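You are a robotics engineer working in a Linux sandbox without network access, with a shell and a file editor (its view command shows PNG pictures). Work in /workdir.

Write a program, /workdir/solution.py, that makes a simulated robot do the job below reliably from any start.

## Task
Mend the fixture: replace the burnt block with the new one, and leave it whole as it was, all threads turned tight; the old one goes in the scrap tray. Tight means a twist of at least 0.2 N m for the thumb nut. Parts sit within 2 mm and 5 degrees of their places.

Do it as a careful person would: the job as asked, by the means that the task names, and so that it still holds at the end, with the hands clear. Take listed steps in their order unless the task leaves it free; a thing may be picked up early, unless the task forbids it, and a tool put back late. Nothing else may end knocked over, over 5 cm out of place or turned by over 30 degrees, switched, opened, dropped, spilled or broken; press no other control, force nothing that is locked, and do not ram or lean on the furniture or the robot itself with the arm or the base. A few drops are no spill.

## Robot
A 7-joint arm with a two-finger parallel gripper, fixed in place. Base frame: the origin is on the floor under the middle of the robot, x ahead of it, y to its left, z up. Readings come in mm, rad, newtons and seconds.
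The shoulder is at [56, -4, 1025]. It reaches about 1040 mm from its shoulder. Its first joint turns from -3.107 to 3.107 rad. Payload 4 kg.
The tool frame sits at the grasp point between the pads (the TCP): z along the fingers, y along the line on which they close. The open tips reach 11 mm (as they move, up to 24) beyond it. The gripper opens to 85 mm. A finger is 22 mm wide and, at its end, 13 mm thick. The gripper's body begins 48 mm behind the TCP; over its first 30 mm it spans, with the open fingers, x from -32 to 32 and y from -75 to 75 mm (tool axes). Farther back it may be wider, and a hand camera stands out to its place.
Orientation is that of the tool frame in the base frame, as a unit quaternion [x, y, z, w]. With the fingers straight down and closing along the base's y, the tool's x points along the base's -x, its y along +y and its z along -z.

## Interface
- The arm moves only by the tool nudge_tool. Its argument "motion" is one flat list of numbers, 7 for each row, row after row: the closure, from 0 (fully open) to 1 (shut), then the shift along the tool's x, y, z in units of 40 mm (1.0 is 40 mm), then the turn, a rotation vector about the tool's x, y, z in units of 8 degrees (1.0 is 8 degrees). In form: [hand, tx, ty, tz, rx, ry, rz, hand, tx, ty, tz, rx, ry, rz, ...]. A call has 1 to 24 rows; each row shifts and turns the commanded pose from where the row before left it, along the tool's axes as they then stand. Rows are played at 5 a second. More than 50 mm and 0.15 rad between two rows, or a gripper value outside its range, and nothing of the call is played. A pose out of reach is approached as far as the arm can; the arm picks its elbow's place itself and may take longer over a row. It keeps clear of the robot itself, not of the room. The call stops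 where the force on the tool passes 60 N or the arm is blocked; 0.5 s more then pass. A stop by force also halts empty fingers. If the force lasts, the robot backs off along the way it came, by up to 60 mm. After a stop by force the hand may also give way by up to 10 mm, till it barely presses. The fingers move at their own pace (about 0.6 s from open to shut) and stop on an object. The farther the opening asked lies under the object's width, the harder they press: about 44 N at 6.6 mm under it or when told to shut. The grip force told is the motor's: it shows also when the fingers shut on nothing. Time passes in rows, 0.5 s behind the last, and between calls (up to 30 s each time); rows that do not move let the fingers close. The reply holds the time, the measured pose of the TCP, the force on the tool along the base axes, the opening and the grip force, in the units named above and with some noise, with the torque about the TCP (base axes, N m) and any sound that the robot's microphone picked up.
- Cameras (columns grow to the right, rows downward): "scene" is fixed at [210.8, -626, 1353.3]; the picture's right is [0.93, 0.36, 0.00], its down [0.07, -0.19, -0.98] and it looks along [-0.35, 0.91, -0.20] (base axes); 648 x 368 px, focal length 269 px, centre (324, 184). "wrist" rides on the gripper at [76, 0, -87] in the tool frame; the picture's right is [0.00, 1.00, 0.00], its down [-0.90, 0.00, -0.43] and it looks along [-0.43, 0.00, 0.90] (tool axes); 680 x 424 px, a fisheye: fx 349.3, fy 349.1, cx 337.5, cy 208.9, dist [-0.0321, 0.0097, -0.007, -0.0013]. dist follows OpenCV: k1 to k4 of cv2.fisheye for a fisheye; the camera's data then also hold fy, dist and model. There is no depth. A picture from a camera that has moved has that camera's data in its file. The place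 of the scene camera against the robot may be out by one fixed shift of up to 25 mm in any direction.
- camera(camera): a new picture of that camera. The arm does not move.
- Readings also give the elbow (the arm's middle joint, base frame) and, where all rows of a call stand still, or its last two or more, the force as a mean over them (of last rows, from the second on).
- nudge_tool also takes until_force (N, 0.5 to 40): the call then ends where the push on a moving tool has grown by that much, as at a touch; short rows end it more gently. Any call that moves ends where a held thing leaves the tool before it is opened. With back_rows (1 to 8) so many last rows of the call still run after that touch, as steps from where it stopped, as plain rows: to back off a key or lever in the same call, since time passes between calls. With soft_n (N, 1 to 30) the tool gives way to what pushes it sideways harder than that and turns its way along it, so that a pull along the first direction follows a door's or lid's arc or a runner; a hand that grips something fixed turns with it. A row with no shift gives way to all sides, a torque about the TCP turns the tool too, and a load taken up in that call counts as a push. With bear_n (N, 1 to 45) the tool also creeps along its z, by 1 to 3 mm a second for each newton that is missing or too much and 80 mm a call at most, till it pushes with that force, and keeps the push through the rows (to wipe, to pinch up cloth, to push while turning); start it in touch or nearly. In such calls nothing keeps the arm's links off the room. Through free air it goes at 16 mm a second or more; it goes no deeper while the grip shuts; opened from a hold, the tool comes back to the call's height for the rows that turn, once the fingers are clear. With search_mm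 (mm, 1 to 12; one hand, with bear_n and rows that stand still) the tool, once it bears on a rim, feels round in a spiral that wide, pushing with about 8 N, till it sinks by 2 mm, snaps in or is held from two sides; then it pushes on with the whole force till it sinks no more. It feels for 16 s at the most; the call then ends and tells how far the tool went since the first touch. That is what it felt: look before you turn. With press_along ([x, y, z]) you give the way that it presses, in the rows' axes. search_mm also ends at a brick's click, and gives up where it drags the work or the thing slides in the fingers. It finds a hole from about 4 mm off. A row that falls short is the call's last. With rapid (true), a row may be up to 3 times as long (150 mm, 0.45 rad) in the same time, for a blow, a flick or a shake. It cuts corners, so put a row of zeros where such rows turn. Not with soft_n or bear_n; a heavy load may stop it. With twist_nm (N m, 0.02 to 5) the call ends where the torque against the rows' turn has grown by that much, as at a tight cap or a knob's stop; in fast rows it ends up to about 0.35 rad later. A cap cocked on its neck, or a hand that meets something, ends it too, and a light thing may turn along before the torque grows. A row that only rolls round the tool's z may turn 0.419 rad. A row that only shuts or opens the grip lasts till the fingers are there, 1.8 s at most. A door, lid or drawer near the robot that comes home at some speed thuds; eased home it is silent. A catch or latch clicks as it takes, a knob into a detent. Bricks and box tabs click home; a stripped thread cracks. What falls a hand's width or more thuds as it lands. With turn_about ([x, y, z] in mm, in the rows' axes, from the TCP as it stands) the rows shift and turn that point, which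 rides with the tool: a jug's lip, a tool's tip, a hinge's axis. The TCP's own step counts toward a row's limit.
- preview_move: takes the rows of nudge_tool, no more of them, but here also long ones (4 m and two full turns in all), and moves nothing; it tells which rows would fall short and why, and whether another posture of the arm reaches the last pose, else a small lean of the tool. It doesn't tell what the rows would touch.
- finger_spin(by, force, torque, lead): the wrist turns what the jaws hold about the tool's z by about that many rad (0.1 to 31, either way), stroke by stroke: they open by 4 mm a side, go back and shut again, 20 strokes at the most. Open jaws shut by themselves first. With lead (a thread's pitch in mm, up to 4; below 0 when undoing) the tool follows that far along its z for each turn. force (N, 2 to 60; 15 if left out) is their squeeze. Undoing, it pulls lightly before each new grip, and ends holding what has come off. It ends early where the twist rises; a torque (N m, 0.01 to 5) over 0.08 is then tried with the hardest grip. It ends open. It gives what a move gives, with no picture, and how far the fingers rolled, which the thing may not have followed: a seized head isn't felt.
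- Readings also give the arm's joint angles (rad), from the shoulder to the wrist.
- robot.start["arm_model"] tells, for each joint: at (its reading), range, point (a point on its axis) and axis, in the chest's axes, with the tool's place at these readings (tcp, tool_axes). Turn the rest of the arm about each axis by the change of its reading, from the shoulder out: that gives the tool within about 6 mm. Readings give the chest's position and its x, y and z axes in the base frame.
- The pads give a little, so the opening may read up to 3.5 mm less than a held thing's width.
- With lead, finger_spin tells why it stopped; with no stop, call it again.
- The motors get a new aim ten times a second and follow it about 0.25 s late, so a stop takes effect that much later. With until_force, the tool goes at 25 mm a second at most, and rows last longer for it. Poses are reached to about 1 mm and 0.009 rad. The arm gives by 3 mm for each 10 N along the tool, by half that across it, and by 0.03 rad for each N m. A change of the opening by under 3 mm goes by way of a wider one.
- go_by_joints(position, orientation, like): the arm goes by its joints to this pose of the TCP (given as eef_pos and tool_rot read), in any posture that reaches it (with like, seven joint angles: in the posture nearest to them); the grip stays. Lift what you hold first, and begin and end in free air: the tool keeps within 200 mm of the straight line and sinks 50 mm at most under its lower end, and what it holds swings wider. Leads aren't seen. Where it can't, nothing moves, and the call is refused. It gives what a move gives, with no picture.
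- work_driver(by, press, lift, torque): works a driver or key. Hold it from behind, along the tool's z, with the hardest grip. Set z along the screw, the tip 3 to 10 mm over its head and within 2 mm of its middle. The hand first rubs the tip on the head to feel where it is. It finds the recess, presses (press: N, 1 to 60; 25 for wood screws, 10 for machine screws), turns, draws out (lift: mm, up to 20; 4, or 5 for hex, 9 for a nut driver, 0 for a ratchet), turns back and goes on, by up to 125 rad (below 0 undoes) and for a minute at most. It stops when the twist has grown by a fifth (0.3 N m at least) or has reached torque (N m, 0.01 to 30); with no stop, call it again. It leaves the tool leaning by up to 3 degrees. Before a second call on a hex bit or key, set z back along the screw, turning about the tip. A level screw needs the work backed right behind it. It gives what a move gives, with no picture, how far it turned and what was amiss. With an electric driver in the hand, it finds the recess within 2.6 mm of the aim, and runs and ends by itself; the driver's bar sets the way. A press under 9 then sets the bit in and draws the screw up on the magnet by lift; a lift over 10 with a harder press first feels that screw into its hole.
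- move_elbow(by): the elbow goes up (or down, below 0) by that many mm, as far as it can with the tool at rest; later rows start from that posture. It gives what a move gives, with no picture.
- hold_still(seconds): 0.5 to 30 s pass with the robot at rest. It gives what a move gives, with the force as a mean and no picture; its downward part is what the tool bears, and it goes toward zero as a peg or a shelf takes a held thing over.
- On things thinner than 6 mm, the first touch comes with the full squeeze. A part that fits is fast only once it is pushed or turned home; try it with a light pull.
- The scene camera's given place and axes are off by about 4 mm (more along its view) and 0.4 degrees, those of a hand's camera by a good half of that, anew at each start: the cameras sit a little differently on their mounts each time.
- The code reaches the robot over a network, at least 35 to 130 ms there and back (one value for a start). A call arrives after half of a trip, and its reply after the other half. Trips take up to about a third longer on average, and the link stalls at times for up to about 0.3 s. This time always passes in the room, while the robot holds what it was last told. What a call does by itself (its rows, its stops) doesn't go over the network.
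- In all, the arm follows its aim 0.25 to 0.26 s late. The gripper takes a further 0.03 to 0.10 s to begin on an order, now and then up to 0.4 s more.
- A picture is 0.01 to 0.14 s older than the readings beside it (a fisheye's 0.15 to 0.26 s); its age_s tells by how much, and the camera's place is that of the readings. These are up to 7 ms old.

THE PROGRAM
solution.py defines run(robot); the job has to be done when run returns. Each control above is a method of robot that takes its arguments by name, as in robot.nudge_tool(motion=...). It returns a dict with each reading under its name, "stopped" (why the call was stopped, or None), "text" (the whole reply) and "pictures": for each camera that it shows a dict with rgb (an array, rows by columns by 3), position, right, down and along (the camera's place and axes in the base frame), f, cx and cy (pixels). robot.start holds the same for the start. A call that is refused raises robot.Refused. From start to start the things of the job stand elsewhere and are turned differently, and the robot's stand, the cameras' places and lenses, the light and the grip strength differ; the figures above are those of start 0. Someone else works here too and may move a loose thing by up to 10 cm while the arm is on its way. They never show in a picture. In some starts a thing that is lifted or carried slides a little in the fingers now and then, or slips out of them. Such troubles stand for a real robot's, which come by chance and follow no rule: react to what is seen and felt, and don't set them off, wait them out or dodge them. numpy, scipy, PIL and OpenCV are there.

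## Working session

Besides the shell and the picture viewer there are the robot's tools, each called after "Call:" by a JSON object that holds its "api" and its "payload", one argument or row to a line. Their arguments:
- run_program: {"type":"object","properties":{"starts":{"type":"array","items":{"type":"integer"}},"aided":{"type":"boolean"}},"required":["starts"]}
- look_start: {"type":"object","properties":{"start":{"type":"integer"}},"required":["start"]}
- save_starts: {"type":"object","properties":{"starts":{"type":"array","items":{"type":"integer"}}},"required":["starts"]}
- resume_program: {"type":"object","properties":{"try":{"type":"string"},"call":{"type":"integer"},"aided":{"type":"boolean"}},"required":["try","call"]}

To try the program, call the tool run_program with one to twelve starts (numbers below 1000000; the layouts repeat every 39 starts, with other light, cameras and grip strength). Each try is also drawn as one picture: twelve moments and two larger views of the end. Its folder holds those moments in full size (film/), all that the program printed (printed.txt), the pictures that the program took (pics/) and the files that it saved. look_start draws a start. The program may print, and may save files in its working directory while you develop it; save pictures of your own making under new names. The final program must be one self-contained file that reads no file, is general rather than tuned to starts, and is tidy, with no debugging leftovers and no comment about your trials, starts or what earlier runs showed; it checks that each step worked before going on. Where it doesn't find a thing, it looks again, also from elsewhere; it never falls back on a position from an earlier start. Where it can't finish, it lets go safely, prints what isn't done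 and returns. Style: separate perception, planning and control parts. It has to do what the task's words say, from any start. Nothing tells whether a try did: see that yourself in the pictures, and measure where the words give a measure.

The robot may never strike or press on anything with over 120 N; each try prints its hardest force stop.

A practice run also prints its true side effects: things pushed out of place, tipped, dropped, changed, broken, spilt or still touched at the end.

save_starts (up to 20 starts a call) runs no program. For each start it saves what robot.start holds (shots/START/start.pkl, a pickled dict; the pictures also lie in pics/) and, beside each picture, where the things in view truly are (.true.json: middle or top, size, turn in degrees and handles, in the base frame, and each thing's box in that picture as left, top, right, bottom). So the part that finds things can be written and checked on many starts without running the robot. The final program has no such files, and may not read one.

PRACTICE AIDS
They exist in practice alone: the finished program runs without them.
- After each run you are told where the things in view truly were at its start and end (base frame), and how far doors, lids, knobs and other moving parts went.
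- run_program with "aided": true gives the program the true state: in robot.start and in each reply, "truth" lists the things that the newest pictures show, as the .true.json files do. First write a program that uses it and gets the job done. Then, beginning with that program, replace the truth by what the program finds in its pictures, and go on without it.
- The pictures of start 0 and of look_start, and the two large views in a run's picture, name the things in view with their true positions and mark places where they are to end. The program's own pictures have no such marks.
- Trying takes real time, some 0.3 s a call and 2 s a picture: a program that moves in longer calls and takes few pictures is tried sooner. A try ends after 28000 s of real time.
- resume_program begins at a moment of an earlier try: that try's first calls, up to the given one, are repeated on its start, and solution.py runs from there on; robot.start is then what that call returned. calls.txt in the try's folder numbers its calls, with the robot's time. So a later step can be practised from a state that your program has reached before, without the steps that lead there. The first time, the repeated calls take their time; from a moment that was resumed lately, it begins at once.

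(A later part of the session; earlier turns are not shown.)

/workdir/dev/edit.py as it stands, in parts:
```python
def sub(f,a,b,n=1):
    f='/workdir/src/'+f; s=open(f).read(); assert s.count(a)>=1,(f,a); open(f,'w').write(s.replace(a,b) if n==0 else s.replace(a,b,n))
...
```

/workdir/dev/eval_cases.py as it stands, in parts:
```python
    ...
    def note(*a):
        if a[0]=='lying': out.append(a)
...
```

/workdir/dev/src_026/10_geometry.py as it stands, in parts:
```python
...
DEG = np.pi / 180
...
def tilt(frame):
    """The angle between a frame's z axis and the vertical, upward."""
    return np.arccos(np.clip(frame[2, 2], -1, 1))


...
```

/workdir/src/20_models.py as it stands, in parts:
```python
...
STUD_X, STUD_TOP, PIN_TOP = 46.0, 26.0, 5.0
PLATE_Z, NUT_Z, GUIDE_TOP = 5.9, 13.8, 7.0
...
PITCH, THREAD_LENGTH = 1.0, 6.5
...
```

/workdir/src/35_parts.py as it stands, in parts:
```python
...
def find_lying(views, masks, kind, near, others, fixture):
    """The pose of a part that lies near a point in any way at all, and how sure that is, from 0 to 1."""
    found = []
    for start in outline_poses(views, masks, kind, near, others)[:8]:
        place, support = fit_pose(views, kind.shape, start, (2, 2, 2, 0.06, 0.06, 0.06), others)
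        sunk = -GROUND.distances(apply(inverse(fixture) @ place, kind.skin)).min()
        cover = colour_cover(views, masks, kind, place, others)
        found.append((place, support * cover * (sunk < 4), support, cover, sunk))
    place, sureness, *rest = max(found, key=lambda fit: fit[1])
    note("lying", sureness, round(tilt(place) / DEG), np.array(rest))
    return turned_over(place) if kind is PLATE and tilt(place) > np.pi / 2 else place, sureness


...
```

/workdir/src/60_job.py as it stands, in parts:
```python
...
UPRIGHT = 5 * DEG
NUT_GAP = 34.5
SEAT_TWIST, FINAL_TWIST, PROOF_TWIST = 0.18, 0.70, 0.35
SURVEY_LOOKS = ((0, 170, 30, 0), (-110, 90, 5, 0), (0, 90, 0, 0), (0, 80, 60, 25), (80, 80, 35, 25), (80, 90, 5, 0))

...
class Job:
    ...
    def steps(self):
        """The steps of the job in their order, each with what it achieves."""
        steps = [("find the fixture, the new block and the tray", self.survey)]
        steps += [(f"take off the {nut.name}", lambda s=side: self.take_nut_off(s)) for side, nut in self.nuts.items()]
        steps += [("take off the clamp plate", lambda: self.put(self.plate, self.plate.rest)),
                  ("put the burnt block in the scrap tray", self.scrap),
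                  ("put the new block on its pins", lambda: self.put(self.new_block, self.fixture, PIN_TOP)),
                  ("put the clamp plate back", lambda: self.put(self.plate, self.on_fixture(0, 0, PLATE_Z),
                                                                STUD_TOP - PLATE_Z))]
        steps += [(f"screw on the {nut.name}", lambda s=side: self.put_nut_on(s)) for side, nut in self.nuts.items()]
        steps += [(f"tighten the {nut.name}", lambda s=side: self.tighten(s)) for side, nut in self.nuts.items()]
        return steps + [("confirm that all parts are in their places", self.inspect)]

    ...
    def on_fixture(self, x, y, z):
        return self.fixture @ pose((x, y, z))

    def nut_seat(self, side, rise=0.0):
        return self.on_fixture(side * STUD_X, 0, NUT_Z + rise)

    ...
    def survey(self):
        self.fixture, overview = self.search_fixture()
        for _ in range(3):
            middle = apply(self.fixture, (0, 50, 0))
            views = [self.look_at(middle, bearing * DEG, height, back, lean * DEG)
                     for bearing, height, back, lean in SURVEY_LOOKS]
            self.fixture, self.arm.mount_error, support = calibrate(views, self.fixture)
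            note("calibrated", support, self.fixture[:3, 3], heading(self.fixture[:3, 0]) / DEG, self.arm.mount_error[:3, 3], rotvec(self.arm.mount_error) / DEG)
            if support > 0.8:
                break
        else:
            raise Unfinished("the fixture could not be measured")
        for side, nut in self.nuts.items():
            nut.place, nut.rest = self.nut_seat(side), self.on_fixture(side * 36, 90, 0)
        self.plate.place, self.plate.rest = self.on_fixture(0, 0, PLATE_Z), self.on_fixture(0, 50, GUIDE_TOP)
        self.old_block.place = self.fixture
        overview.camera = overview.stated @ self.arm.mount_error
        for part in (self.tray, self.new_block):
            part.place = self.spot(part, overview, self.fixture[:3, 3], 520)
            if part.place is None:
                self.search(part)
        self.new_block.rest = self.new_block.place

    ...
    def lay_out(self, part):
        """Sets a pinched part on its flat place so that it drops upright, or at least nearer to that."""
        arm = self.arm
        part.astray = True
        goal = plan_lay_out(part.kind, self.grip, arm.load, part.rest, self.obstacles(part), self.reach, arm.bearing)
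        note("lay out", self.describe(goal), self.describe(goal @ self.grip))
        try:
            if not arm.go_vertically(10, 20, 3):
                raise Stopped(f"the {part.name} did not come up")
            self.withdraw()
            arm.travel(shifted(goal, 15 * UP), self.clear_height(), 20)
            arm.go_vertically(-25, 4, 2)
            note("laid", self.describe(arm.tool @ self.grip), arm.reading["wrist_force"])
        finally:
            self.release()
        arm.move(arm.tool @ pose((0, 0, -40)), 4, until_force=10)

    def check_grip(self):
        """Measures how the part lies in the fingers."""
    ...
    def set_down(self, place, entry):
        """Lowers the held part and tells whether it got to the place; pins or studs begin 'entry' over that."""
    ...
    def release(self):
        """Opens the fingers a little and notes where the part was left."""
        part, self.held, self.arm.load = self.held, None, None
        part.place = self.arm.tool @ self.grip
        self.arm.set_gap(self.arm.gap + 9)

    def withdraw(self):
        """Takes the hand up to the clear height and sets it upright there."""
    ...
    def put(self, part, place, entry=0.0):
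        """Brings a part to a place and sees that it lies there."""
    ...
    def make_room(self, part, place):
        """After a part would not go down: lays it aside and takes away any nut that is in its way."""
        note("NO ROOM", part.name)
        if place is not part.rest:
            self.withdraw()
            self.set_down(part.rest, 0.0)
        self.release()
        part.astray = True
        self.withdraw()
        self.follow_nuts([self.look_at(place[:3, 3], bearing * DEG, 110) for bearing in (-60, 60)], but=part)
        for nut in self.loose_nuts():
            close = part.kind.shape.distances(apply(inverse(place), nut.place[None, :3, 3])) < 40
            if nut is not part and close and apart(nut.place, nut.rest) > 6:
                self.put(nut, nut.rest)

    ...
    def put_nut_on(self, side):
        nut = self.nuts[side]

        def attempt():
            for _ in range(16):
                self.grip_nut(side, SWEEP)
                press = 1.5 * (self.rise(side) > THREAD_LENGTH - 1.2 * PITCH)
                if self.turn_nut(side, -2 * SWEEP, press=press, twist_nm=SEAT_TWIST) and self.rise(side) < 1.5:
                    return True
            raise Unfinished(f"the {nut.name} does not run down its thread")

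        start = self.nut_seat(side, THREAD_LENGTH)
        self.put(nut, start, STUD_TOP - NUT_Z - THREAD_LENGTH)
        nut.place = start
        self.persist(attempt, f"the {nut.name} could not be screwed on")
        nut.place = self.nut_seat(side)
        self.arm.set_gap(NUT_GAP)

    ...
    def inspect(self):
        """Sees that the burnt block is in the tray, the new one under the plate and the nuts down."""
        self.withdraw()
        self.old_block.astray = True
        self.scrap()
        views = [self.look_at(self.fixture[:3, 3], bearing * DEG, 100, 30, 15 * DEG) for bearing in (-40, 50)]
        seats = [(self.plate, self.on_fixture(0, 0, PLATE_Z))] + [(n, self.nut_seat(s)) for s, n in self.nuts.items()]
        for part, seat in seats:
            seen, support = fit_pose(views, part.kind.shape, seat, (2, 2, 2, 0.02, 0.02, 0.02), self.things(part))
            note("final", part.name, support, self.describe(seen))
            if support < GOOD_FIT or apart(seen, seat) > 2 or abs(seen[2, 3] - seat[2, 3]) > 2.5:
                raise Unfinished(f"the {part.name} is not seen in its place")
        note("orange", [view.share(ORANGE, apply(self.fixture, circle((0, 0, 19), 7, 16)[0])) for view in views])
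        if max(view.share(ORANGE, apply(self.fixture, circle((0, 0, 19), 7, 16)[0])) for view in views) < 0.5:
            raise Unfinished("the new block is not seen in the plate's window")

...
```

```bash
cd /workdir && cat src/50_control.py; cat dev/p_moved.py; cat dev/p_inject.py; cat build.py
```

```text
# ----------------------------------------------------------------------------------------------
# Control
# ----------------------------------------------------------------------------------------------

FULL_GAP = 85.0
GIVE = np.array([0.15, 0.15, 0.3])


class Unfinished(Exception):
    """The job cannot go on."""


class Stopped(Unfinished):
    """A move ended early or a step did not work out; it may be tried again."""


class Arm:
    """Moves the tool, always starting from its measured pose; load is the width of what it carries."""

    def __init__(self, robot):
        self.robot, self.reading = robot, robot.start
        self.reach = Reach(robot.start)
        self.closure = 0.0
        self.load = None
        self.mount_error = np.eye(4)

    @property
    def tool(self):
        return pose(self.reading["eef_pos"], Rotation.from_quat(self.reading["tool_rot"]).as_matrix())

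    @property
    def gap(self):
        return self.reading["finger_gap"]

    @property
    def bearing(self):
        last_joint = self.reading["joint angles"][6]
        return last_joint + wrap(self.reach.bearing(self.tool) - last_joint)

    def holds(self, width):
        return abs(self.gap - width) < 4.5 and self.reading["grip_force"] > 5

    def check_load(self):
        if self.load is not None and not self.holds(self.load):
            raise Stopped("the part left the fingers")

    def row(self, shift=(0, 0, 0), turn=(0, 0, 0)):
        return [self.closure, *(np.asarray(shift) / 40), *(np.asarray(turn) / (8 * DEG))]

    def rows_between(self, start, goal, step):
        turn = rotvec(inverse(start) @ goal)
        way = goal[:3, 3] - start[:3, 3]
        count = int(max(np.linalg.norm(way) / step, np.linalg.norm(turn) / 0.14)) + 1
        axes = [start[:3, :3] @ pose(turn=turn * k / count)[:3, :3] for k in range(count)]
        return [self.row(now.T @ way / count, turn / count) for now in axes]

    def rows_to_roll(self, angle, rise=0.0, step=0.41):
        """Rows that turn the tool anticlockwise, seen from above, while it rises."""
        count = int(abs(angle) / step) + 1
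        return [self.row((0, 0, -rise / count), (0, 0, -angle / count))] * count

    def play(self, rows, **options):
        """Plays the rows and tells whether they ran to their end."""
        for first in range(0, len(rows), 24):
            motion = [float(value) for row in rows[first:first + 24] for value in row]
            self.reading = self.robot.nudge_tool(motion=motion, **options)
            self.check_load()
            if self.reading["stopped"] or "out of reach" in self.reading["text"]:
                return False
        return True

    def move(self, goal, step=40.0, **options):
        """A straight move, after a roll the way round that the wrist allows."""
        roll = self.reach.bearing(goal) - self.bearing
        roll = roll if abs(roll) > 0.4 else 0.0
        rows = self.rows_to_roll(roll) if roll else []
        return self.play(rows + self.rows_between(self.tool @ level(0, 0, 0, -roll), goal, step), **options)

    def travel(self, goal, clear_height, step=40.0):
        """Goes to the goal by way of a height at which nothing is in the way."""
        now = self.tool
        if apart(now, goal) > 6 or np.linalg.norm(rotvec(inverse(now) @ goal)) > 0.1:
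            if now[2, 3] < clear_height - 2:
                self.move(self.reach.leaned(shifted(now, (clear_height - now[2, 3]) * UP)), step)
            if goal[2, 3] < clear_height - 2:
                self.arrive(self.reach.leaned(shifted(goal, (clear_height - goal[2, 3]) * UP)), step)
        self.arrive(goal, step)

    def arrive(self, goal, step):
        if not self.move(goal, step):
            raise Stopped(self.reading["stopped"] or "the aim is out of reach")
        for _ in range(3):
            if np.linalg.norm(self.tool[:3, 3] - goal[:3, 3]) < 8:
                return
            self.pause()
        raise Stopped("the arm fell short of its aim")

    def trim(self, goal, tolerance, tries=8):
        """Takes out what is left of a move's error, in steps smaller than that error."""
        for _ in range(tries):
            error = inverse(self.tool) @ goal
            shift, turn = error[:3, 3], rotvec(error)
            there = np.hypot(*shift[:2]) < tolerance and abs(shift[2]) < 1 and np.linalg.norm(turn) < 0.008
            if there or np.linalg.norm(self.reading["wrist_force"]) > 6:
                return
            self.play([self.row(0.7 * shift, 0.7 * turn), self.row()])

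    def go_vertically(self, rise, force, step):
        """Moves up or down till the force is felt; tells whether the whole way was free."""
        now = self.tool
        return self.play(self.rows_between(now, shifted(now, rise * UP), step), until_force=force)

    def feel_for_hole(self):
        down = self.tool[:3, :3].T @ -UP
        self.play([self.row()] * 2, bear_n=8.0, search_mm=4.0, press_along=[float(x) for x in down])
        self.ease()

    def ease(self):
        """Gives way to what is left of a load on the tool."""
        for _ in range(3):
            force = self.tool[:3, :3].T @ self.reading["wrist_force"]
            if np.linalg.norm(force) > 4:
                self.play([self.row(0.8 * GIVE * force), self.row()])

    def ask_gap(self, gap):
        """Sets the opening that the next rows ask for."""
        self.closure = float(np.clip(1 - gap / FULL_GAP, 0, 1))

    def set_gap(self, gap):
        self.ask_gap(gap)
        self.play([self.row()])

    def shut_gently(self):
        """Shuts the fingers step by step till they hold something."""
        while self.closure < 1 and self.reading["grip_force"] < 25:
            self.set_gap(FULL_GAP * (1 - self.closure) - 6)

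    def pause(self):
        self.reading = self.robot.hold_still(seconds=0.5)

    def look(self):
        """A view from the hand camera, taken once the joints have come to rest."""
        for _ in range(6):
            before = np.array(self.reading["joint angles"])
            self.pause()
            self.check_load()
            if np.abs(self.reading["joint angles"] - before).max() < 0.0025:
                break
        picture = self.robot.camera(camera="wrist")["pictures"]["wrist"]
        return View(picture, self.tool, self.gap, self.mount_error)



# whole job; between two steps the robot itself shifts a parked nut and then forgets that it did
_job_run = _run
def _run(robot):
    rng = np.random.default_rng(int(abs(robot.start["eef_pos"][0] * 10 + robot.start["eef_pos"][1] * 1000)) + 3)
    steps = Job.steps
    case = CASES[int(round(robot.start["eef_pos"][0] * 10)) % len(CASES)] if PICK is None else PICK(robot)
    def new_steps(self):
        out = steps(self)
        at, side, x, y, z = case
        def meddle():
            nut = self.nuts[side]; note("MEDDLE", case)
            self.put(nut, self.on_fixture(x, y, z)); nut.place = nut.rest; note("MEDDLED")
        out.insert(at, ("meddle", meddle)); return out
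    Job.steps = new_steps
    _job_run(robot)
CASES = [(3, -1, -15, 52, 0), (5, 1, 22, -2, 0), (6, -1, -5, 125, 0), (7, 1, 20, 45, 0), (7, -1, -115, 90, -35), (3, 1, 25, 38, 0)]
_KEYS = {(241, 388, 1064): 0, (327, 324, 1040): 1, (449, 114, 1037): 2, (160, 431, 1059): 3, (380, 344, 1046): 4, (190, 414, 1097): 5}
def PICK(robot):
    key = tuple(round(v) for v in robot.start["eef_pos"])
    return CASES[_KEYS.get(key, 0)]

# whole job, with parts let go at a random moment of a carry
ODDS = {"thumb nut": 0.3, "clamp plate": 0.5, "burnt block": 0.5, "new block": 0.6}
_job_run = _run
def _run(robot):
    rng = np.random.default_rng(int(abs(robot.start["eef_pos"][0] * 10 + robot.start["eef_pos"][1] * 1000)) + 7)
    plan = {"at": None, "count": {}}
    take, play = Job.take, Arm.play
    def new_take(self, part, grip):
        take(self, part, grip)
        n = plan["count"].get(part.name, 0)
        odds = next(v for k, v in ODDS.items() if k in part.name)
        plan["at"] = None
        if n < 1 and rng.random() < odds:
            plan["at"] = rng.uniform(8, 110 if "block" not in part.name else 220); plan["part"] = part; plan["job"] = self
    def new_play(self, rows, **options):
        if plan["at"] is None or self.load is None:
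            return play(self, rows, **options)
        for k, row in enumerate(rows):
            plan["at"] -= 40 * np.linalg.norm(row[1:4])
            if plan["at"] < 0:
                plan["at"] = None; part = plan["part"]; plan["count"][part.name] = 1
                if k: play(self, rows[:k], **options)
                note("DROP", part.name, plan["job"].describe(self.tool @ plan["job"].grip))
                c, load, self.load = self.closure, self.load, None
                self.set_gap(self.gap + 7); self.pause()
                self.load = load
                raise Stopped("probe drop")
        return play(self, rows, **options)
    Job.take, Arm.play = new_take, new_play
    _job_run(robot)
import sys,glob,re
src=''.join(open(f).read() for f in sorted(glob.glob('/workdir/src/*.py')))
if 'final' in sys.argv:
    lines=[l for l in src.split('\n') if not re.match(r'\s*note\(',l) and not l.endswith('# dev')]
    src=re.sub(r'\n\n\n+(    )',r'\n\n\1','\n'.join(lines))
else:
    src+=open('/workdir/dev/harness.py').read()
    for extra in sys.argv[1:]: src+=open(extra).read()
compile(src,'solution.py','exec'); open('/workdir/solution.py','w').write(src); print(len(src.split('\n')),'lines')
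```

```bash
cd /workdir && sed -n 255,345p src/60_job.py; cat dev/edit.py; cat dev/harness.py
```

```text
            yield part.place
            for view, middle in self.wide_views(part):
                patches = self.patches(part, [view], [likeness(view, part.kind, self.fixture)], middle, 400)
                patches = [patch for patch in patches
                           if apart(patch, part.place) < 250 and self.on_floor(part, patch, view)]
                yield from sorted(patches, key=lambda patch: apart(patch, part.place))[:3]

        part.astray, tried = True, []
        for hint in hints():
            if all(apart(hint, other) > 30 for other in tried):
                tried.append(hint)
                place = self.examine(part, hint)
                if place is not None and apart(place, hint) > 50:
                    place = self.examine(part, place)
                if place is not None:
                    return part.seen_at(place)
        raise Unfinished(f"the {part.name} was not found")

    def loose_nuts(self):
        return [nut for side, nut in self.nuts.items()
                if nut is not self.held and apart(nut.place, self.nut_seat(side)) > 8]

    def follow_nuts(self, views, but=None):
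        """Notes where the views show the nuts that lie about, in case they were moved."""
        for nut in self.loose_nuts():
            if nut is not but:
                seen = (self.spot(nut, view, nut.place[:3, 3], 130) for view in views)
                nut.place = next((place for place in seen if place is not None), nut.place)

    def describe(self, place):  # dev
        local = inverse(self.fixture) @ place  # dev
        return f"({local[0, 3]:.1f},{local[1, 3]:.1f},{local[2, 3]:.1f} yaw {heading(local[:3, 0]) / DEG:.1f} tilt {tilt(local) / DEG:.1f} ends {np.arcsin(local[2, 0]) / DEG:.0f})"  # dev

    # Picking and placing

    def plan_grasp(self, part):
        """The grip with room for the fingers that asks the least of the wrist."""
        others = self.obstacles(part)

        def cost(way):
            tool, width = way
            turn = abs(self.reach.bearing(tool) - self.arm.bearing)
            room = -1 if is_among(tool, self.failed_grips[1:]) else min(finger_room(tool, width + 11, others), 4)
            return 0.2 * turn + 1.5 * (width != part.kind.widths[0]) - room

        return min(grasps(part.kind, part.place, self.floor_under(part.place), self.reach, 0.0), key=cost)

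    def find(self, part):
        """Brings the hand over the part and measures how it lies."""
        for _ in range(0 if part.astray else 4):
            tool, width = self.plan_grasp(part)
            self.arm.ask_gap(width + 11)
            over = max(part.place[2, 3] + part.kind.top + 10 + FINGER_REACH, self.clear_height())
            self.arm.travel(self.reach.leaned(shifted(tool, (over - tool[2, 3]) * UP)), self.clear_height())
            expected, place = part.place, self.spot(part, self.arm.look(), part.place[:3, 3], 130)
            if place is None:
                break
            part.seen_at(place)
            if apart(place, expected) < 4:
                return
        self.locate(part)

    def pick(self, part):
        """Grips a part that has just been measured and lifts it."""
        arm = self.arm
        tool, width = self.plan_grasp(part)
        cramped = finger_room(tool, width + 11, self.obstacles(part)) < (0 if self.failed_grips else -1.5)
        if cramped or tilt(part.place) > UPRIGHT or is_among(tool, self.failed_grips[1:]):
            self.pinch(part)
            self.lay_out(part)
            raise Stopped(f"the {part.name} had to be laid out first")
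        arm.ask_gap(width + 11)
        above = shifted(tool, (part.place[2, 3] + part.kind.top + 6 + FINGER_REACH - tool[2, 3]) * UP)
        arm.travel(above, arm.tool[2, 3])
        arm.trim(above, 0.7)
        part.astray = True
        self.failed_grips.append(tool)
        if not arm.move(tool, 4, until_force=6):
            raise Stopped(f"the fingers met something beside the {part.name}")
        arm.trim(tool, 0.5, 4)
        arm.set_gap(width - 11)
        note("pick", part.name, self.describe(arm.tool), arm.gap, arm.reading["grip_force"])
        if not arm.holds(width):
            raise Stopped(f"the {part.name} is not between the fingers")
        self.take(part, squared_up(part.kind, inverse(arm.tool) @ part.place))
        if not arm.go_vertically(part.kind.top + 14 if part is self.plate else 12, 20, 4):
            raise Stopped(f"the {part.name} did not come up")

    def take(self, part, grip):
        self.held, self.grip, self.arm.load = part, grip, self.arm.gap
        part.astray, self.failed_grips = False, []
def sub(f,a,b,n=1):
    f='/workdir/src/'+f; s=open(f).read(); assert s.count(a)>=1,(f,a); open(f,'w').write(s.replace(a,b) if n==0 else s.replace(a,b,n))
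def between(f,a,b,new):
    f='/workdir/src/'+f; s=open(f).read(); i=s.index(a); j=s.index(b,i+1) if b else len(s); open(f,'w').write(s[:i]+new+s[j:])


# ---- development harness
import pickle as _pickle
_LOG = None
def note(*a):
    def f(x):
        if isinstance(x, np.ndarray): return np.array2string(x, precision=2, suppress_small=True)
        if isinstance(x, float): return f"{x:.2f}"
        return str(x).replace("\n", " | ").split("| joint angles")[0] if isinstance(x, str) else str(x)
    if _LOG: print(f"[{_LOG.n}]", *map(f, a), file=_LOG.txt, flush=True)
class _Tap:
    def __init__(s, robot):
        s.r = robot; s.start = robot.start; s.Refused = robot.Refused; s.n = 0
        s.txt = open("notes.txt", "w"); s.f = open("log.pkl", "wb"); s.keep("start", {}, robot.start)
    def keep(s, name, k, r):
        r = dict(r)
        if r.get("pictures"):
            r["pictures"] = {c: {**p, "rgb": cv2.imencode(".png", p["rgb"])[1]} for c, p in r["pictures"].items()}
        _pickle.dump((name, k, r), s.f); s.f.flush()
    def __getattr__(s, name):
        def call(**k):
            r = getattr(s.r, name)(**k); s.n += 1; s.keep(name, k, r)
            odd = [x for x in r if x not in _USUAL and not x.startswith("stopped in")]
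            if odd: note("KEYS", {x: r[x] for x in odd})
            if r.get("stopped") and "as much as was asked" not in r["stopped"] and "amount asked" not in r["stopped"]: note("STOPPED", r["stopped"])
            return r
        return call
_USUAL = {'stopped','text','t','eef_pos','tool_rot','wrist_force','mean force','moment','finger_gap','grip_force','joint angles','elbow',"joints allow a turn about the tool's z of",'chest position','chest axes','truth','pictures','taken'}
_run = run
def run(robot):
    global _LOG
    _LOG = _Tap(robot)
    _run(_LOG)
```

```bash
cd /workdir && cat src/10_geometry.py src/20_models.py src/30_perception.py
```

```text
"""Mend the fixture: swap its burnt block for the new one and screw the clamp plate down again.

Lengths are in mm, angles in rad, poses are 4 x 4 matrices in the robot's base frame.
The parts of this file: geometry, models of the parts, perception, planning, control, the job.
"""
from collections import namedtuple

import cv2
import numpy as np
from scipy.spatial import ConvexHull
from scipy.spatial.transform import Rotation

# ----------------------------------------------------------------------------------------------
# Geometry
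# ----------------------------------------------------------------------------------------------

UP = np.array([0.0, 0.0, 1.0])
DEG = np.pi / 180


def pose(place=(0, 0, 0), turn=(0, 0, 0)):
    """A pose from a place and a rotation vector or matrix."""
    turn = np.asarray(turn, float)
    result = np.eye(4)
    result[:3, :3] = turn if turn.ndim == 2 else Rotation.from_rotvec(turn).as_matrix()
    result[:3, 3] = place
    return result


def level(x, y, z, yaw=0.0):
    return pose((x, y, z), (0, 0, yaw))


def inverse(frame):
    return pose(-frame[:3, :3].T @ frame[:3, 3], frame[:3, :3].T)


def apply(frame, points):
    return np.asarray(points, float) @ frame[:3, :3].T + frame[:3, 3]


def shifted(frame, shift):
    return pose(frame[:3, 3] + shift, frame[:3, :3])


def rotvec(matrix):
    return Rotation.from_matrix(matrix[:3, :3]).as_rotvec()


def heading(vector):
    return np.arctan2(vector[1], vector[0])


def tilt(frame):
    """The angle between a frame's z axis and the vertical, upward."""
    return np.arccos(np.clip(frame[2, 2], -1, 1))


def wrap(angle, period=2 * np.pi):
    return (angle + period / 2) % period - period / 2


def unit(vectors):
    return vectors / np.maximum(np.linalg.norm(vectors, axis=-1, keepdims=True), 1e-9)


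def apart(a, b):
    """The level distance between two poses."""
    return np.hypot(*(a[:2, 3] - b[:2, 3]))


# ----------------------------------------------------------------------------------------------
# Models of the parts
#
# A loose part's frame lies in the middle of its underside, x along its length. The fixture's
# frame lies on its deck between the two studs, x along the plate, y toward the copper ring.
# ----------------------------------------------------------------------------------------------

STUD_X, STUD_TOP, PIN_TOP = 46.0, 26.0, 5.0
PLATE_Z, NUT_Z, GUIDE_TOP = 5.9, 13.8, 7.0
DECK = (-75.0, 75.0, -22.0, 150.0)
DECK_HEIGHT = 35.0
RING = (0.0, 84.0, 0.8)
WINDOW_X, WINDOW_Y = 11.6, 9.7
PITCH, THREAD_LENGTH = 1.0, 6.5
TRAY_FLOOR, TRAY_RIM = 4.0, 30.0
FINGER_REACH, FINGER_WIDTH, FINGER_THICKNESS = 23.5, 22.0, 13.0


def circle(centre, radius, count):
    """Points and tangents along a level circle."""
    angles = (np.arange(count) + 0.5) * 2 * np.pi / count
    spokes = np.column_stack([np.cos(angles), np.sin(angles), np.zeros(count)])
    return np.array(centre) + radius * spokes, np.cross(UP, spokes)


def line(start, end, spacing):
    """Points and tangents along a straight edge, without its corners."""
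    start, way = np.array(start, float), np.subtract(end, start)
    count = max(2, int(np.linalg.norm(way) / spacing))
    return start + np.linspace(0, 1, count + 2)[1:-1, None] * way, np.tile(unit(way), (count, 1))


def rectangle(x0, x1, y0, y1, z, spacing):
    corners = [(x0, y0, z), (x1, y0, z), (x1, y1, z), (x0, y1, z)]
    return [line(corners[i - 1], corners[i], spacing) for i in range(4)]


def rim(radius, z, side):
    """A circle round the z axis that is an edge only on its near (1) or its far (-1) side."""
    points, tangents = circle((0, 0, z), radius, 48)
    return points, tangents, side * np.cross(tangents, UP)


def box(x0, x1, y0, y1, z0, z1):
    """A convex solid as outward normals and their offsets."""
    return np.vstack([np.eye(3), -np.eye(3)]), np.array([x1, y1, z1, -x0, -y0, -z0], float)


def drum(radius, z0, z1, x=0.0):
    spokes = circle((0, 0, 0), 1.0, 16)[0]
    return np.vstack([spokes, UP, -UP]), np.r_[radius + x * spokes[:, 0], z1, -z0]


class Shape:
    """The edges by which a rigid thing is seen and the convex solids with which it hides."""

    def __init__(self, edges, solids):
        self.points = np.vstack([edge[0] for edge in edges] or [np.zeros((0, 3))])
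        self.tangents = np.vstack([edge[1] for edge in edges] or [np.zeros((0, 3))])
        self.facing = np.vstack([edge[2] if len(edge) > 2 else 0 * edge[0] for edge in edges] or [np.zeros((0, 3))])
        self.solids = solids

    def distances(self, points):
        """About how far each point is from the solids; below 0 inside."""
        return np.min([(points @ normals.T - offsets).max(1) for normals, offsets in self.solids], axis=0)

    def hides(self, eye, points):
        """Which points cannot be seen from the eye; all in the shape's own frame."""
        hidden = np.zeros(len(points), bool)
        for normals, offsets in self.solids:
            rate = (eye - points) @ normals.T + 1e-9
            crossing = (offsets - 0.3 - points @ normals.T) / rate
            hidden |= np.where(rate < 0, crossing, 0).max(1) < np.where(rate > 0, crossing, 1).min(1)
        return hidden

    def skin(self):
        """Points about 1 mm apart on the outside of a part's solids, and their normals."""
        grid = np.mgrid[-60:61, -18:19, 0:27].reshape(3, -1).T
        depth, outward = np.full(len(grid), np.inf), np.zeros(grid.shape)
        for normals, offsets in self.solids:
            heights = grid @ normals.T - offsets
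            nearer = heights.max(1) < depth
            depth[nearer], outward[nearer] = heights.max(1)[nearer], normals[heights.argmax(1)[nearer]]
        outer = np.abs(depth + 0.4) < 0.5
        return (grid - depth[:, None] * outward)[outer], outward[outer]


def fixture_shape():
    """The fixture as it is met, with the plate and the nuts on."""
    edges = [circle(RING, 21.8, 40), circle(RING, 8.0, 20)]
    solids = [box(-60, 60, -18, 18, 0, NUT_Z - 0.3), box(-11, 11, -9, 9, 0, 23)]
    for side in (-1, 1):
        edges.append(circle((side * STUD_X, 0, NUT_Z + 16.8), 3.45, 16))
        edges.append(line((-32, side * 17.9, NUT_Z - 0.1), (32, side * 17.9, NUT_Z - 0.1), 3))
        solids.append(drum(13.5, NUT_Z + 7, NUT_Z + 16.6, side * STUD_X))
        for y in (32.15, 105.15):
            edges += rectangle(side * 45.1, side * 54.85, y, y + 29.7, GUIDE_TOP, 3)
    return Shape(edges, solids)


def bare_fixture_shape():
    """The deck with its foot, guides, studs, collars and pins."""
    solids = [box(*DECK, -DECK_HEIGHT, 0), box(-91, 91, -5, 133, -DECK_HEIGHT, 4 - DECK_HEIGHT),
              box(-45, 45, 135, 145, 0, GUIDE_TOP)]
    for side in (-1, 1):
        solids += [box(side * 50 - 5, side * 50 + 5, y, y + 30, 0, GUIDE_TOP) for y in (32, 105)]
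        solids += [drum(3, 0, STUD_TOP, side * STUD_X), drum(8, 0, PLATE_Z - 0.3, side * STUD_X),
                   drum(1.8, 0, PIN_TOP, side * 19)]
    return Shape([], solids)


def nut_shape():
    edges = [circle((0, 0, 16.9), 3.65, 32), rim(13.4, 16.9, 1), rim(13.85, 16.3, -1), rim(13.8, 8.2, 1),
             circle((0, 0, 0), 3.4, 16), circle((0, 0, 0), 7.5, 24)]
    return Shape(edges, [drum(13.2, 8.2, 16.3), drum(7.5, 0, 8.7)])


def plate_shape():
    edges = rectangle(-59.9, 59.9, -17.9, 17.9, 7.8, 3) + rectangle(-59.9, 59.9, -17.9, 17.9, 0.1, 3)
    edges += rectangle(-WINDOW_X, WINDOW_X, -WINDOW_Y, WINDOW_Y, 7.8, 2)
    edges += [circle((side * STUD_X, 0, 7.8), 3.7, 20) for side in (-1, 1)]
    return Shape(edges, [box(-60, 60, -18, 18, 0, 7.8)])


def turned_over(plate):
    """The pose in which the plate fills the same room with its other face up."""
    return plate @ pose((0, 0, PLATE.top), (np.pi, 0, 0))


def block_shape():
    edges = rectangle(-26, 26, -11, 11, 6, 2) + rectangle(-26, 26, -11, 11, 0, 2)
    for side in (-1, 1):
        edges += [circle((side * 19, 0, z), 2.45, 14) for z in (0, 6)]
        edges.append(line((side * 10.9, -7, 6), (side * 10.9, 7, 6), 2))
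        points, tangents = line((side * 10.95, -7, 19), (side * 10.95, 7, 19), 2)
        edges.append((points, tangents, np.tile((-side, 0, 0), (len(points), 1))))
    prongs = [drum(1.5, 19, 26, side * 4.5) for side in (-1, 1)]
    return Shape(edges, [box(-26, 26, -11, 11, 0, 6), box(-11, 11, -9, 9, 5, 19.2), *prongs])


def tray_shape():
    walls = [box(x - 2, x + 2, -75, 75, 0, TRAY_RIM) for x in (-58, 58)]
    return Shape([], walls + [box(-60, 60, y - 2, y + 2, 0, TRAY_RIM) for y in (-73, 73)])


def hand_shape(gap):
    """The fingers with their links and the gripper's body, in the tool frame."""
    inner = gap / 2
    tip = FINGER_REACH - 12 * (gap / 85) ** 3
    solids = [box(-34, 34, -75, 75, -90, -46)]
    for y0, y1, x, z in ((inner - 1.5, inner + 15, 12.5, tip + 1), (inner + 3, inner + 45, 21, tip - 26)):
        solids += [box(-x, x, y0, y1, -50, z), box(-x, x, -y1, -y0, -50, z)]
    return Shape([], solids)


class Kind:
    """How a kind of part looks and how it is gripped.

    outline: length and width as seen from above, at the height 'seen_at'; top: its height;
    colour: ranges of hue in degrees, saturation and value; symmetry: the turn about z after
    which it is the same; widths: what the fingers span across and along it; tips: how far over
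    its underside the fingertips end; settles: the slope at which it may be let go.
    """

    def __init__(self, shape, outline, seen_at, top, colour, symmetry, widths=(), tips=0.0, settles=0.0):
        self.shape, self.outline, self.seen_at, self.top = shape, outline, seen_at, top
        self.colour, self.symmetry, self.widths, self.tips = colour, symmetry, widths, tips
        self.settles = settles
        self.skin, self.normals = shape.skin()


RED = ((-25, 13), (0.40, 1), (0.15, 1))
ORANGE = ((14, 46), (0.50, 1), (0.20, 1))
YELLOW = ((32, 70), (0.50, 1), (0.20, 1))
LEMON = ((39, 70), (0.50, 1), (0.05, 1))
COPPER = ((0, 70), (0.10, 1), (0.10, 1))
BROWN = ((-40, 45), (0.10, 0.75), (0.03, 0.45))
BLUE = ((203, 245), (0.22, 1), (0.12, 1))
TEAL = ((130, 203), (0.15, 1), (0.10, 1))
GREY = ((-60, 300), (0, 0.24), (0.22, 1))

FIXTURE, BARE_FIXTURE = fixture_shape(), bare_fixture_shape()
GROUND = Shape([], [box(*DECK, -DECK_HEIGHT, 0), box(-2000, 2000, -2000, 2000, -500, -DECK_HEIGHT)])
NUT = Kind(nut_shape(), (25, 25), 13, 17, RED, 0, (27,), 3.5, 12 * DEG)
PLATE = Kind(plate_shape(), (120, 36), 8, 8, GREY, np.pi, (36,), -6.0, 8 * DEG)
RAIL = Kind(Shape([], [box(-WINDOW_X, WINDOW_X, WINDOW_Y, 18, 0, 7.8)]), (23, 8), 8, 8, GREY, np.pi, settles=8 * DEG)
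BESIDE_RAIL = Shape([], [box(x0, x1, -18, y1, 0, 7.8) for x0, x1, y1 in
                         ((-60, -WINDOW_X, 18), (WINDOW_X, 60, 18), (-60, 60, -WINDOW_Y))])
NEW_BLOCK = Kind(block_shape(), (52, 22), 6, 26, ORANGE, np.pi, (18, 22), 7.5, 25 * DEG)
OLD_BLOCK = Kind(block_shape(), (52, 22), 6, 26, BROWN, np.pi, (18, 22), 7.5, np.pi)
TRAY = Kind(tray_shape(), (120, 150), TRAY_RIM, TRAY_RIM, YELLOW, np.pi)

# ----------------------------------------------------------------------------------------------
# Perception
# ----------------------------------------------------------------------------------------------

MOUNT_DOUBT = np.array([3.0, 3.0, 4.0, 0.005, 0.005, 0.005])
EDGE_CONTRAST = 7.0


class View:
    """One picture of the fisheye hand camera, with the places of the camera and the tool."""

    def __init__(self, picture, tool, gap, mount_error):
        self.rgb = picture["rgb"].astype(np.float32)
        self.hsv = cv2.cvtColor(cv2.GaussianBlur(self.rgb, (0, 0), 0.7) / 255, cv2.COLOR_RGB2HSV)
        axes = np.column_stack([picture["right"], picture["down"], picture["along"]])
        self.stated = pose(picture["position"], rotvec(axes))
        self.camera = self.stated @ mount_error
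        self.focal = np.array([picture["f"], picture["fy"]])
        self.centre = np.array([picture["cx"], picture["cy"]])
        self.lens = np.r_[np.asarray(picture["dist"])[::-1], 1.0]
        self.tool, self.hand = tool, hand_shape(gap)

    def pixels(self, local):
        """Pixels of points given in the camera's frame."""
        radius = np.hypot(local[..., 0], local[..., 1])
        angle = np.minimum(np.arctan2(radius, local[..., 2]), 1.3)
        scale = angle * np.polyval(self.lens, angle ** 2) / np.maximum(radius, 1e-9)
        return local[..., :2] * scale[..., None] * self.focal + self.centre

    def project(self, points):
        return self.pixels(apply(inverse(self.camera), points))

    def ray(self, pixels):
        offset = (np.asarray(pixels) - self.centre) / self.focal
        angle = bent = np.minimum(np.linalg.norm(offset, axis=-1, keepdims=True), 1.2)
        for _ in range(8):
            angle = bent / np.polyval(self.lens, angle ** 2)
        return np.concatenate([unit(offset) * np.sin(angle), np.cos(angle)], axis=-1) @ self.camera[:3, :3].T

    def inside(self, pixels):
        size = np.array(self.rgb.shape[1::-1])
        in_lens = np.linalg.norm((pixels - self.centre) / self.focal, axis=-1) < 0.97
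        return in_lens & np.all((pixels > 4) & (pixels < size - 5), axis=-1)

    def sees(self, points, things=()):
        """Which points are in the picture and behind neither the hand nor one of the things."""
        seen = self.inside(self.project(points))
        for shape, place in [(self.hand, self.tool), *things]:
            local = inverse(place)
            seen &= ~shape.hides(apply(local, self.camera[:3, 3]), apply(local, points))
        return seen

    def mask(self, colour):
        (hue0, hue1), (sat0, sat1), (val0, val1) = colour
        hue, sat, val = cv2.split(self.hsv)
        hit = (hue - hue0) % 360 <= hue1 - hue0
        hit &= (sat >= sat0) & (sat <= sat1) & (val >= val0) & (val <= val1 + 0.01)
        return hit.astype(np.float32)

    def share(self, colour, points, things=()):
        """The share of the points in sight that show the colour; 0 if hardly any is in sight."""
        seen = self.sees(points, things)
        if seen.mean() < 0.2:
            return 0.0
        return float(sample(self.mask(colour), self.project(points[seen])[None]).mean())


def sample(image, pixels, smooth=cv2.INTER_LINEAR):
    return cv2.remap(image, pixels.astype(np.float32), None, smooth)


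def edges_in_sight(view, shape, place, others):
    eye = apply(inverse(place), view.camera[:3, 3])
    facing = ((eye - shape.points) * shape.facing).sum(1) >= 0
    return facing & view.sees(apply(place, shape.points), [(shape, place), *others])


def edge_normals(view, in_camera, points, tangents):
    pixels = view.pixels(apply(in_camera, points))
    along = unit(view.pixels(apply(in_camera, points + 0.1 * tangents)) - pixels)
    return pixels, along[:, ::-1] * [1, -1]


def nearest_edges(view, pixels, normals, reach):
    """For each pixel, the offset along its normal to the clearest edge near it, and its contrast."""
    steps = np.arange(-reach - 1.5, reach + 1.6, 0.5)
    lines = pixels[:, None] + steps[:, None] * normals[:, None]
    beside = 0.7 * normals[:, None, ::-1] * [1, -1]
    profile = sum(sample(view.rgb, lines + k * beside, cv2.INTER_CUBIC) for k in (-1, 0, 1)) / 3
    slope = np.linalg.norm(profile[:, 2:] - profile[:, :-2], axis=2)
    before, here, after, steps = slope[:, :-2], slope[:, 1:-1], slope[:, 2:], steps[2:-2]
    peaks = np.where((here >= before) & (here >= after), here, 0)
    best = np.arange(len(pixels)), (peaks * np.exp(-(steps / reach) ** 2)).argmax(1)
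    bend = np.minimum(before[best] - 2 * here[best] + after[best], -1e-6)
    return steps[best[1]] + np.clip(0.25 * (before[best] - after[best]) / bend, -0.5, 0.5), peaks[best]


def match_edges(view, shape, in_camera, reach, others):
    """The shape's edge points in sight, where the picture shows them, and how clearly."""
    seen = edges_in_sight(view, shape, view.camera @ in_camera, others)
    if not seen.any():
        return np.zeros((0, 3)), np.zeros((0, 2)), np.zeros((0, 2)), np.zeros(0)
    pixels, normals = edge_normals(view, in_camera, shape.points[seen], shape.tangents[seen])
    offsets, contrast = nearest_edges(view, pixels, normals, reach)
    weights = np.clip(contrast / EDGE_CONTRAST - 1, 0, 1)
    return shape.points[seen], pixels + offsets[:, None] * normals, normals, weights


def fit_edges(views, shape, in_camera, doubt, reaches, others=()):
    """Least squares over unknowns x, expected 0 +- doubt, that lay a shape's edges on the views'.

    in_camera(x, view) is the shape's pose in that camera. Returns x and the share of the edge
    points in sight that ended on an edge of the picture.
    """
    def misses(x):
        return np.concatenate([((view.pixels(apply(in_camera(x, view), points)) - found) * normals).sum(1)
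                               for view, (points, found, normals, _) in zip(views, matches)])

    x = np.zeros(len(doubt))
    for reach in reaches:
        matches = [match_edges(view, shape, in_camera(x, view), reach, others) for view in views]
        clear = np.concatenate([match[3] for match in matches])
        if len(clear) < 20:
            return x, 0.0
        miss = misses(x)
        slopes = np.column_stack([(misses(x + 1e-3 * step) - miss) / 1e-3 for step in np.diag(doubt)])
        for _ in range(4):
            weighted = slopes.T * (clear / (1 + (miss / (0.25 * reach)) ** 2))
            step = -np.linalg.solve(weighted @ slopes + np.eye(len(x)), weighted @ miss + x / doubt)
            x, miss = x + step * doubt, miss + slopes @ step
    return x, float(np.mean(clear * (np.abs(miss) < 1.0)))


def nudged(place, x):
    """A pose shifted by x[:3] and turned by x[3:] about its origin, along the outer frame's axes."""
    return pose(place[:3, 3] + x[:3], pose(turn=x[3:])[:3, :3] @ place[:3, :3])


def fit_pose(views, shape, guess, doubt, others=(), reaches=(5, 3, 2, 2)):
    """The pose near the guess that suits the views best, and the share of edges that agree."""
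    x, support = fit_edges(views, shape, lambda x, view: inverse(view.camera) @ nudged(guess, x),
                           np.array(doubt, float), reaches, others)
    return nudged(guess, x), support


def find_fixture(view):
    """Poses at which the view shows two red nuts, the copper ring and the blue deck, best first."""
    count, _, stats, centres = cv2.connectedComponentsWithStats(view.mask(RED).astype(np.uint8))
    largest = sorted(range(1, count), key=lambda i: -stats[i, cv2.CC_STAT_AREA])[:12]
    rays = [view.ray(centres[i]) for i in largest if stats[i, cv2.CC_STAT_AREA] > 40]
    drops = [ray / -ray[2] for ray in rays if ray[2] < -0.3]
    ring, deck = circle(RING, 15, 16)[0], circle(RING, 34, 16)[0]
    found = []
    for left in drops:
        for right in drops:
            depth = 2 * STUD_X / max(np.linalg.norm(right - left), 1e-6)
            if not 80 < depth < 900:
                continue
            middle = view.camera[:3, 3] + depth * (left + right) / 2 - (NUT_Z + 12) * UP
            guess = level(*middle, heading(right - left))
            if min(view.share(COPPER, apply(guess, ring)), view.share(BLUE, apply(guess, deck))) > 0.5:
                found.append(fit_pose([view], FIXTURE, guess, (8, 8, 20, 1e-4, 1e-4, 0.1), (), (6, 4, 3, 2, 2)))
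    return [place for place, support in sorted(found, key=lambda f: -f[1]) if support > 0.5]


def calibrate(views, guess):
    """The fixture's pose and the error of the camera's stated place, from views all round it."""
    def fixture(x):
        return nudged(guess, np.r_[x[:3], 0, 0, x[3]])

    def in_camera(x, view):
        return inverse(view.stated @ pose(x[4:7], x[7:])) @ fixture(x)

    doubt = np.r_[10, 10, 10, 0.05, MOUNT_DOUBT]
    x, support = fit_edges(views, FIXTURE, in_camera, doubt, (14, 12, 9, 7, 5, 3, 2, 2))
    return fixture(x), pose(x[4:7], x[7:]), support
```

```bash
cd /workdir && python3 - <<'E'
import sys; sys.path.insert(0,'dev')
from edit import *
sub('60_job.py','''        if place is not part.rest:
            self.withdraw()
            self.set_down(part.rest, 0.0)
        self.release()
''','''        self.withdraw()
        if place is not part.rest:
            self.set_down(part.rest, 0.0)
        elif part is self.plate:
            self.set_down(self.plate_seat, PLATE_ENTRY)
        else:
            self.set_down(self.on_fixture(0, 120, 0), 0.0)
        self.release()
''')
sub('60_job.py','''                  ("put the clamp plate back", lambda: self.put(self.plate, self.on_fixture(0, 0, PLATE_Z),
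                                                                STUD_TOP - PLATE_Z))]''','''                  ("put the clamp plate back", lambda: self.put(self.plate, self.plate_seat, PLATE_ENTRY))]''')
sub('60_job.py','''    @property
    def deck(self):''','''    @property
    def plate_seat(self):
        return self.on_fixture(0, 0, PLATE_Z)

    @property
    def deck(self):''')
sub('60_job.py','self.plate.place, self.plate.rest = self.on_fixture(0, 0, PLATE_Z), self','self.plate.place, self.plate.rest = self.plate_seat, self')
sub('60_job.py','seats = [(self.plate, self.on_fixture(0, 0, PLATE_Z))] + [(n, self.nut_seat(s)) for s, n in self.nuts.items()]','seats = [(self.plate, self.plate_seat)] + [(nut, self.nut_seat(side)) for side, nut in self.nuts.items()]')
sub('60_job.py','''NUT_GAP = 34.5
''','''NUT_GAP = 34.5
PLATE_ENTRY, NUT_ENTRY = STUD_TOP - PLATE_Z, STUD_TOP - NUT_Z - THREAD_LENGTH
''')
sub('60_job.py','self.put(nut, start, STUD_TOP - NUT_Z - THREAD_LENGTH)','self.put(nut, start, NUT_ENTRY)')
sub('35_parts.py','''        found.append((place, support * cover * (sunk < 4), support, cover, sunk))
    place, sureness, *rest = max(found, key=lambda fit: fit[1])
    note("lying", sureness, round(tilt(place) / DEG), np.array(rest))
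''','''        found.append((place, support * cover * (sunk < 4)))
    place, sureness = max(found, key=lambda fit: fit[1])
''')
s=open('dev/p_moved.py').read()
s=s.replace("CASES = [(3, -1, -15, 52, 0), (5, 1, 22, -2, 0), (6, -1, -5, 125, 0),","CASES = [(3, -1, -15, 52, 0), (5, 1, 4, -3, 0), (2, -1, 33, 86, 0),")
open('dev/p_moved.py','w').write(s)
E
python3 build.py dev/p_moved.py
```

```text
1748 lines
```

Call:
{"api": "run_program", "payload": {
  "starts": [48,55,57,75],
  "aided": true
}}

```text
start 48: the program ran to its end; ended at 852 s after 517 calls; force stops 0; side effects: none; picture: runs/028_start48/film.png
truly, at the start (base frame, mm): new block middle [382.0, 349.0, 763.0], turned -154.0 degrees; clamp plate middle [278.0, 462.0, 795.0], turned -45.0 degrees; thumb nut middle [245.0, 494.0, 807.0], turned -45.0 degrees; thumb nut middle [310.0, 429.0, 807.0], turned -45.0 degrees; burnt block middle [278.0, 462.0, 798.0], turned -45.0 degrees; scrap tray top [514.0, 322.0, 754.0], turned -34.0 degrees; scrap tray middle [514.0, 322.0, 765.0], turned -34.0 degrees
truly, at the end (base frame, mm): new block middle [278.0, 461.0, 798.0], turned 135.0 degrees; clamp plate middle [278.0, 462.0, 795.0], turned -45.0 degrees; thumb nut middle [245.0, 494.0, 807.0], turned 173.0 degrees; thumb nut middle [310.0, 429.0, 807.0], turned 174.0 degrees; burnt block middle [513.0, 322.0, 767.0], turned -74.0 degrees; scrap tray top [514.0, 322.0, 754.0], turned -34.0 degrees; scrap tray middle [514.0, 322.0, 765.0], turned -34.0 degrees; leaflet middle [85.0, 775.0, 883.0], turned -32.0 degrees
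The fixture is mended.

start 55: the program ran to its end; ended at 936 s after 566 calls; force stops 0; side effects: none; picture: runs/028_start55/film.png
truly, at the start (base frame, mm): new block middle [373.0, 497.0, 763.0], turned 13.0 degrees; clamp plate middle [207.0, 532.0, 795.0], turned -45.0 degrees; thumb nut middle [175.0, 565.0, 807.0], turned -45.0 degrees; thumb nut middle [240.0, 500.0, 807.0], turned -45.0 degrees; burnt block middle [207.0, 532.0, 798.0], turned -45.0 degrees; scrap tray top [481.0, 400.0, 754.0], turned -42.0 degrees; scrap tray middle [481.0, 400.0, 765.0], turned -42.0 degrees
truly, at the end (base frame, mm): new block middle [207.0, 532.0, 798.0], turned -46.0 degrees; clamp plate middle [207.0, 532.0, 795.0], turned -45.0 degrees; thumb nut middle [175.0, 565.0, 807.0], turned 167.0 degrees; thumb nut middle [240.0, 500.0, 807.0], turned 169.0 degrees; burnt block middle [482.0, 401.0, 767.0], turned -76.0 degrees; scrap tray top [481.0, 400.0, 754.0], turned -42.0 degrees; scrap tray middle [481.0, 400.0, 765.0], turned -42.0 degrees
The fixture is mended.

start 57: the program ran to its end; ended at 904 s after 586 calls; force stops 0; side effects: none; picture: runs/028_start57/film.png
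truly, at the start (base frame, mm): new block middle [302.0, 305.0, 763.0], turned 156.0 degrees; clamp plate middle [207.0, 462.0, 795.0], turned -45.0 degrees; thumb nut middle [175.0, 494.0, 807.0], turned -45.0 degrees; thumb nut middle [240.0, 429.0, 807.0], turned -45.0 degrees; burnt block middle [207.0, 462.0, 798.0], turned -45.0 degrees; scrap tray top [411.0, 375.0, 754.0], turned -102.0 degrees; scrap tray middle [411.0, 375.0, 765.0], turned -102.0 degrees
truly, at the end (base frame, mm): new block middle [207.0, 462.0, 798.0], turned 135.0 degrees; clamp plate middle [207.0, 462.0, 795.0], turned -45.0 degrees; thumb nut middle [175.0, 494.0, 807.0], turned 169.0 degrees; thumb nut middle [240.0, 429.0, 807.0], turned 161.0 degrees; burnt block middle [411.0, 377.0, 767.0], turned -70.0 degrees; scrap tray top [411.0, 375.0, 754.0], turned -102.0 degrees; scrap tray middle [411.0, 375.0, 765.0], turned -102.0 degrees
The fixture is mended.

start 75: the program ran to its end; ended at 471 s after 265 calls; force stops 0; side effects: none; picture: runs/028_start75/film.png
truly, at the start (base frame, mm): new block middle [248.0, 480.0, 763.0], turned 94.0 degrees; clamp plate middle [136.0, 603.0, 795.0], turned -45.0 degrees; thumb nut middle [104.0, 636.0, 807.0], turned -45.0 degrees; thumb nut middle [169.0, 571.0, 807.0], turned -45.0 degrees; burnt block middle [136.0, 603.0, 798.0], turned -45.0 degrees; scrap tray top [354.0, 545.0, 754.0], turned -48.0 degrees; scrap tray middle [354.0, 545.0, 765.0], turned -48.0 degrees
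truly, at the end (base frame, mm): new block middle [248.0, 480.0, 763.0], turned 94.0 degrees; clamp plate middle [136.0, 603.0, 795.0], turned -45.0 degrees; thumb nut middle [175.0, 691.0, 793.0], turned -134.0 degrees; thumb nut middle [175.0, 692.0, 810.0], turned -118.0 degrees; burnt block middle [136.0, 603.0, 798.0], turned -45.0 degrees; scrap tray top [354.0, 545.0, 754.0], turned -48.0 degrees; scrap tray middle [354.0, 545.0, 765.0], turned -48.0 degrees
Stopped: the left thumb nut was not found. Not done: take off the clamp plate; put the burnt block in the scrap tray; put the new block on its pins; put the clamp plate back; screw on the left thumb nut; screw on the right thumb nut; tighten the left thumb nut; tighten the right thumb nut; confirm that all parts are in their places.
```

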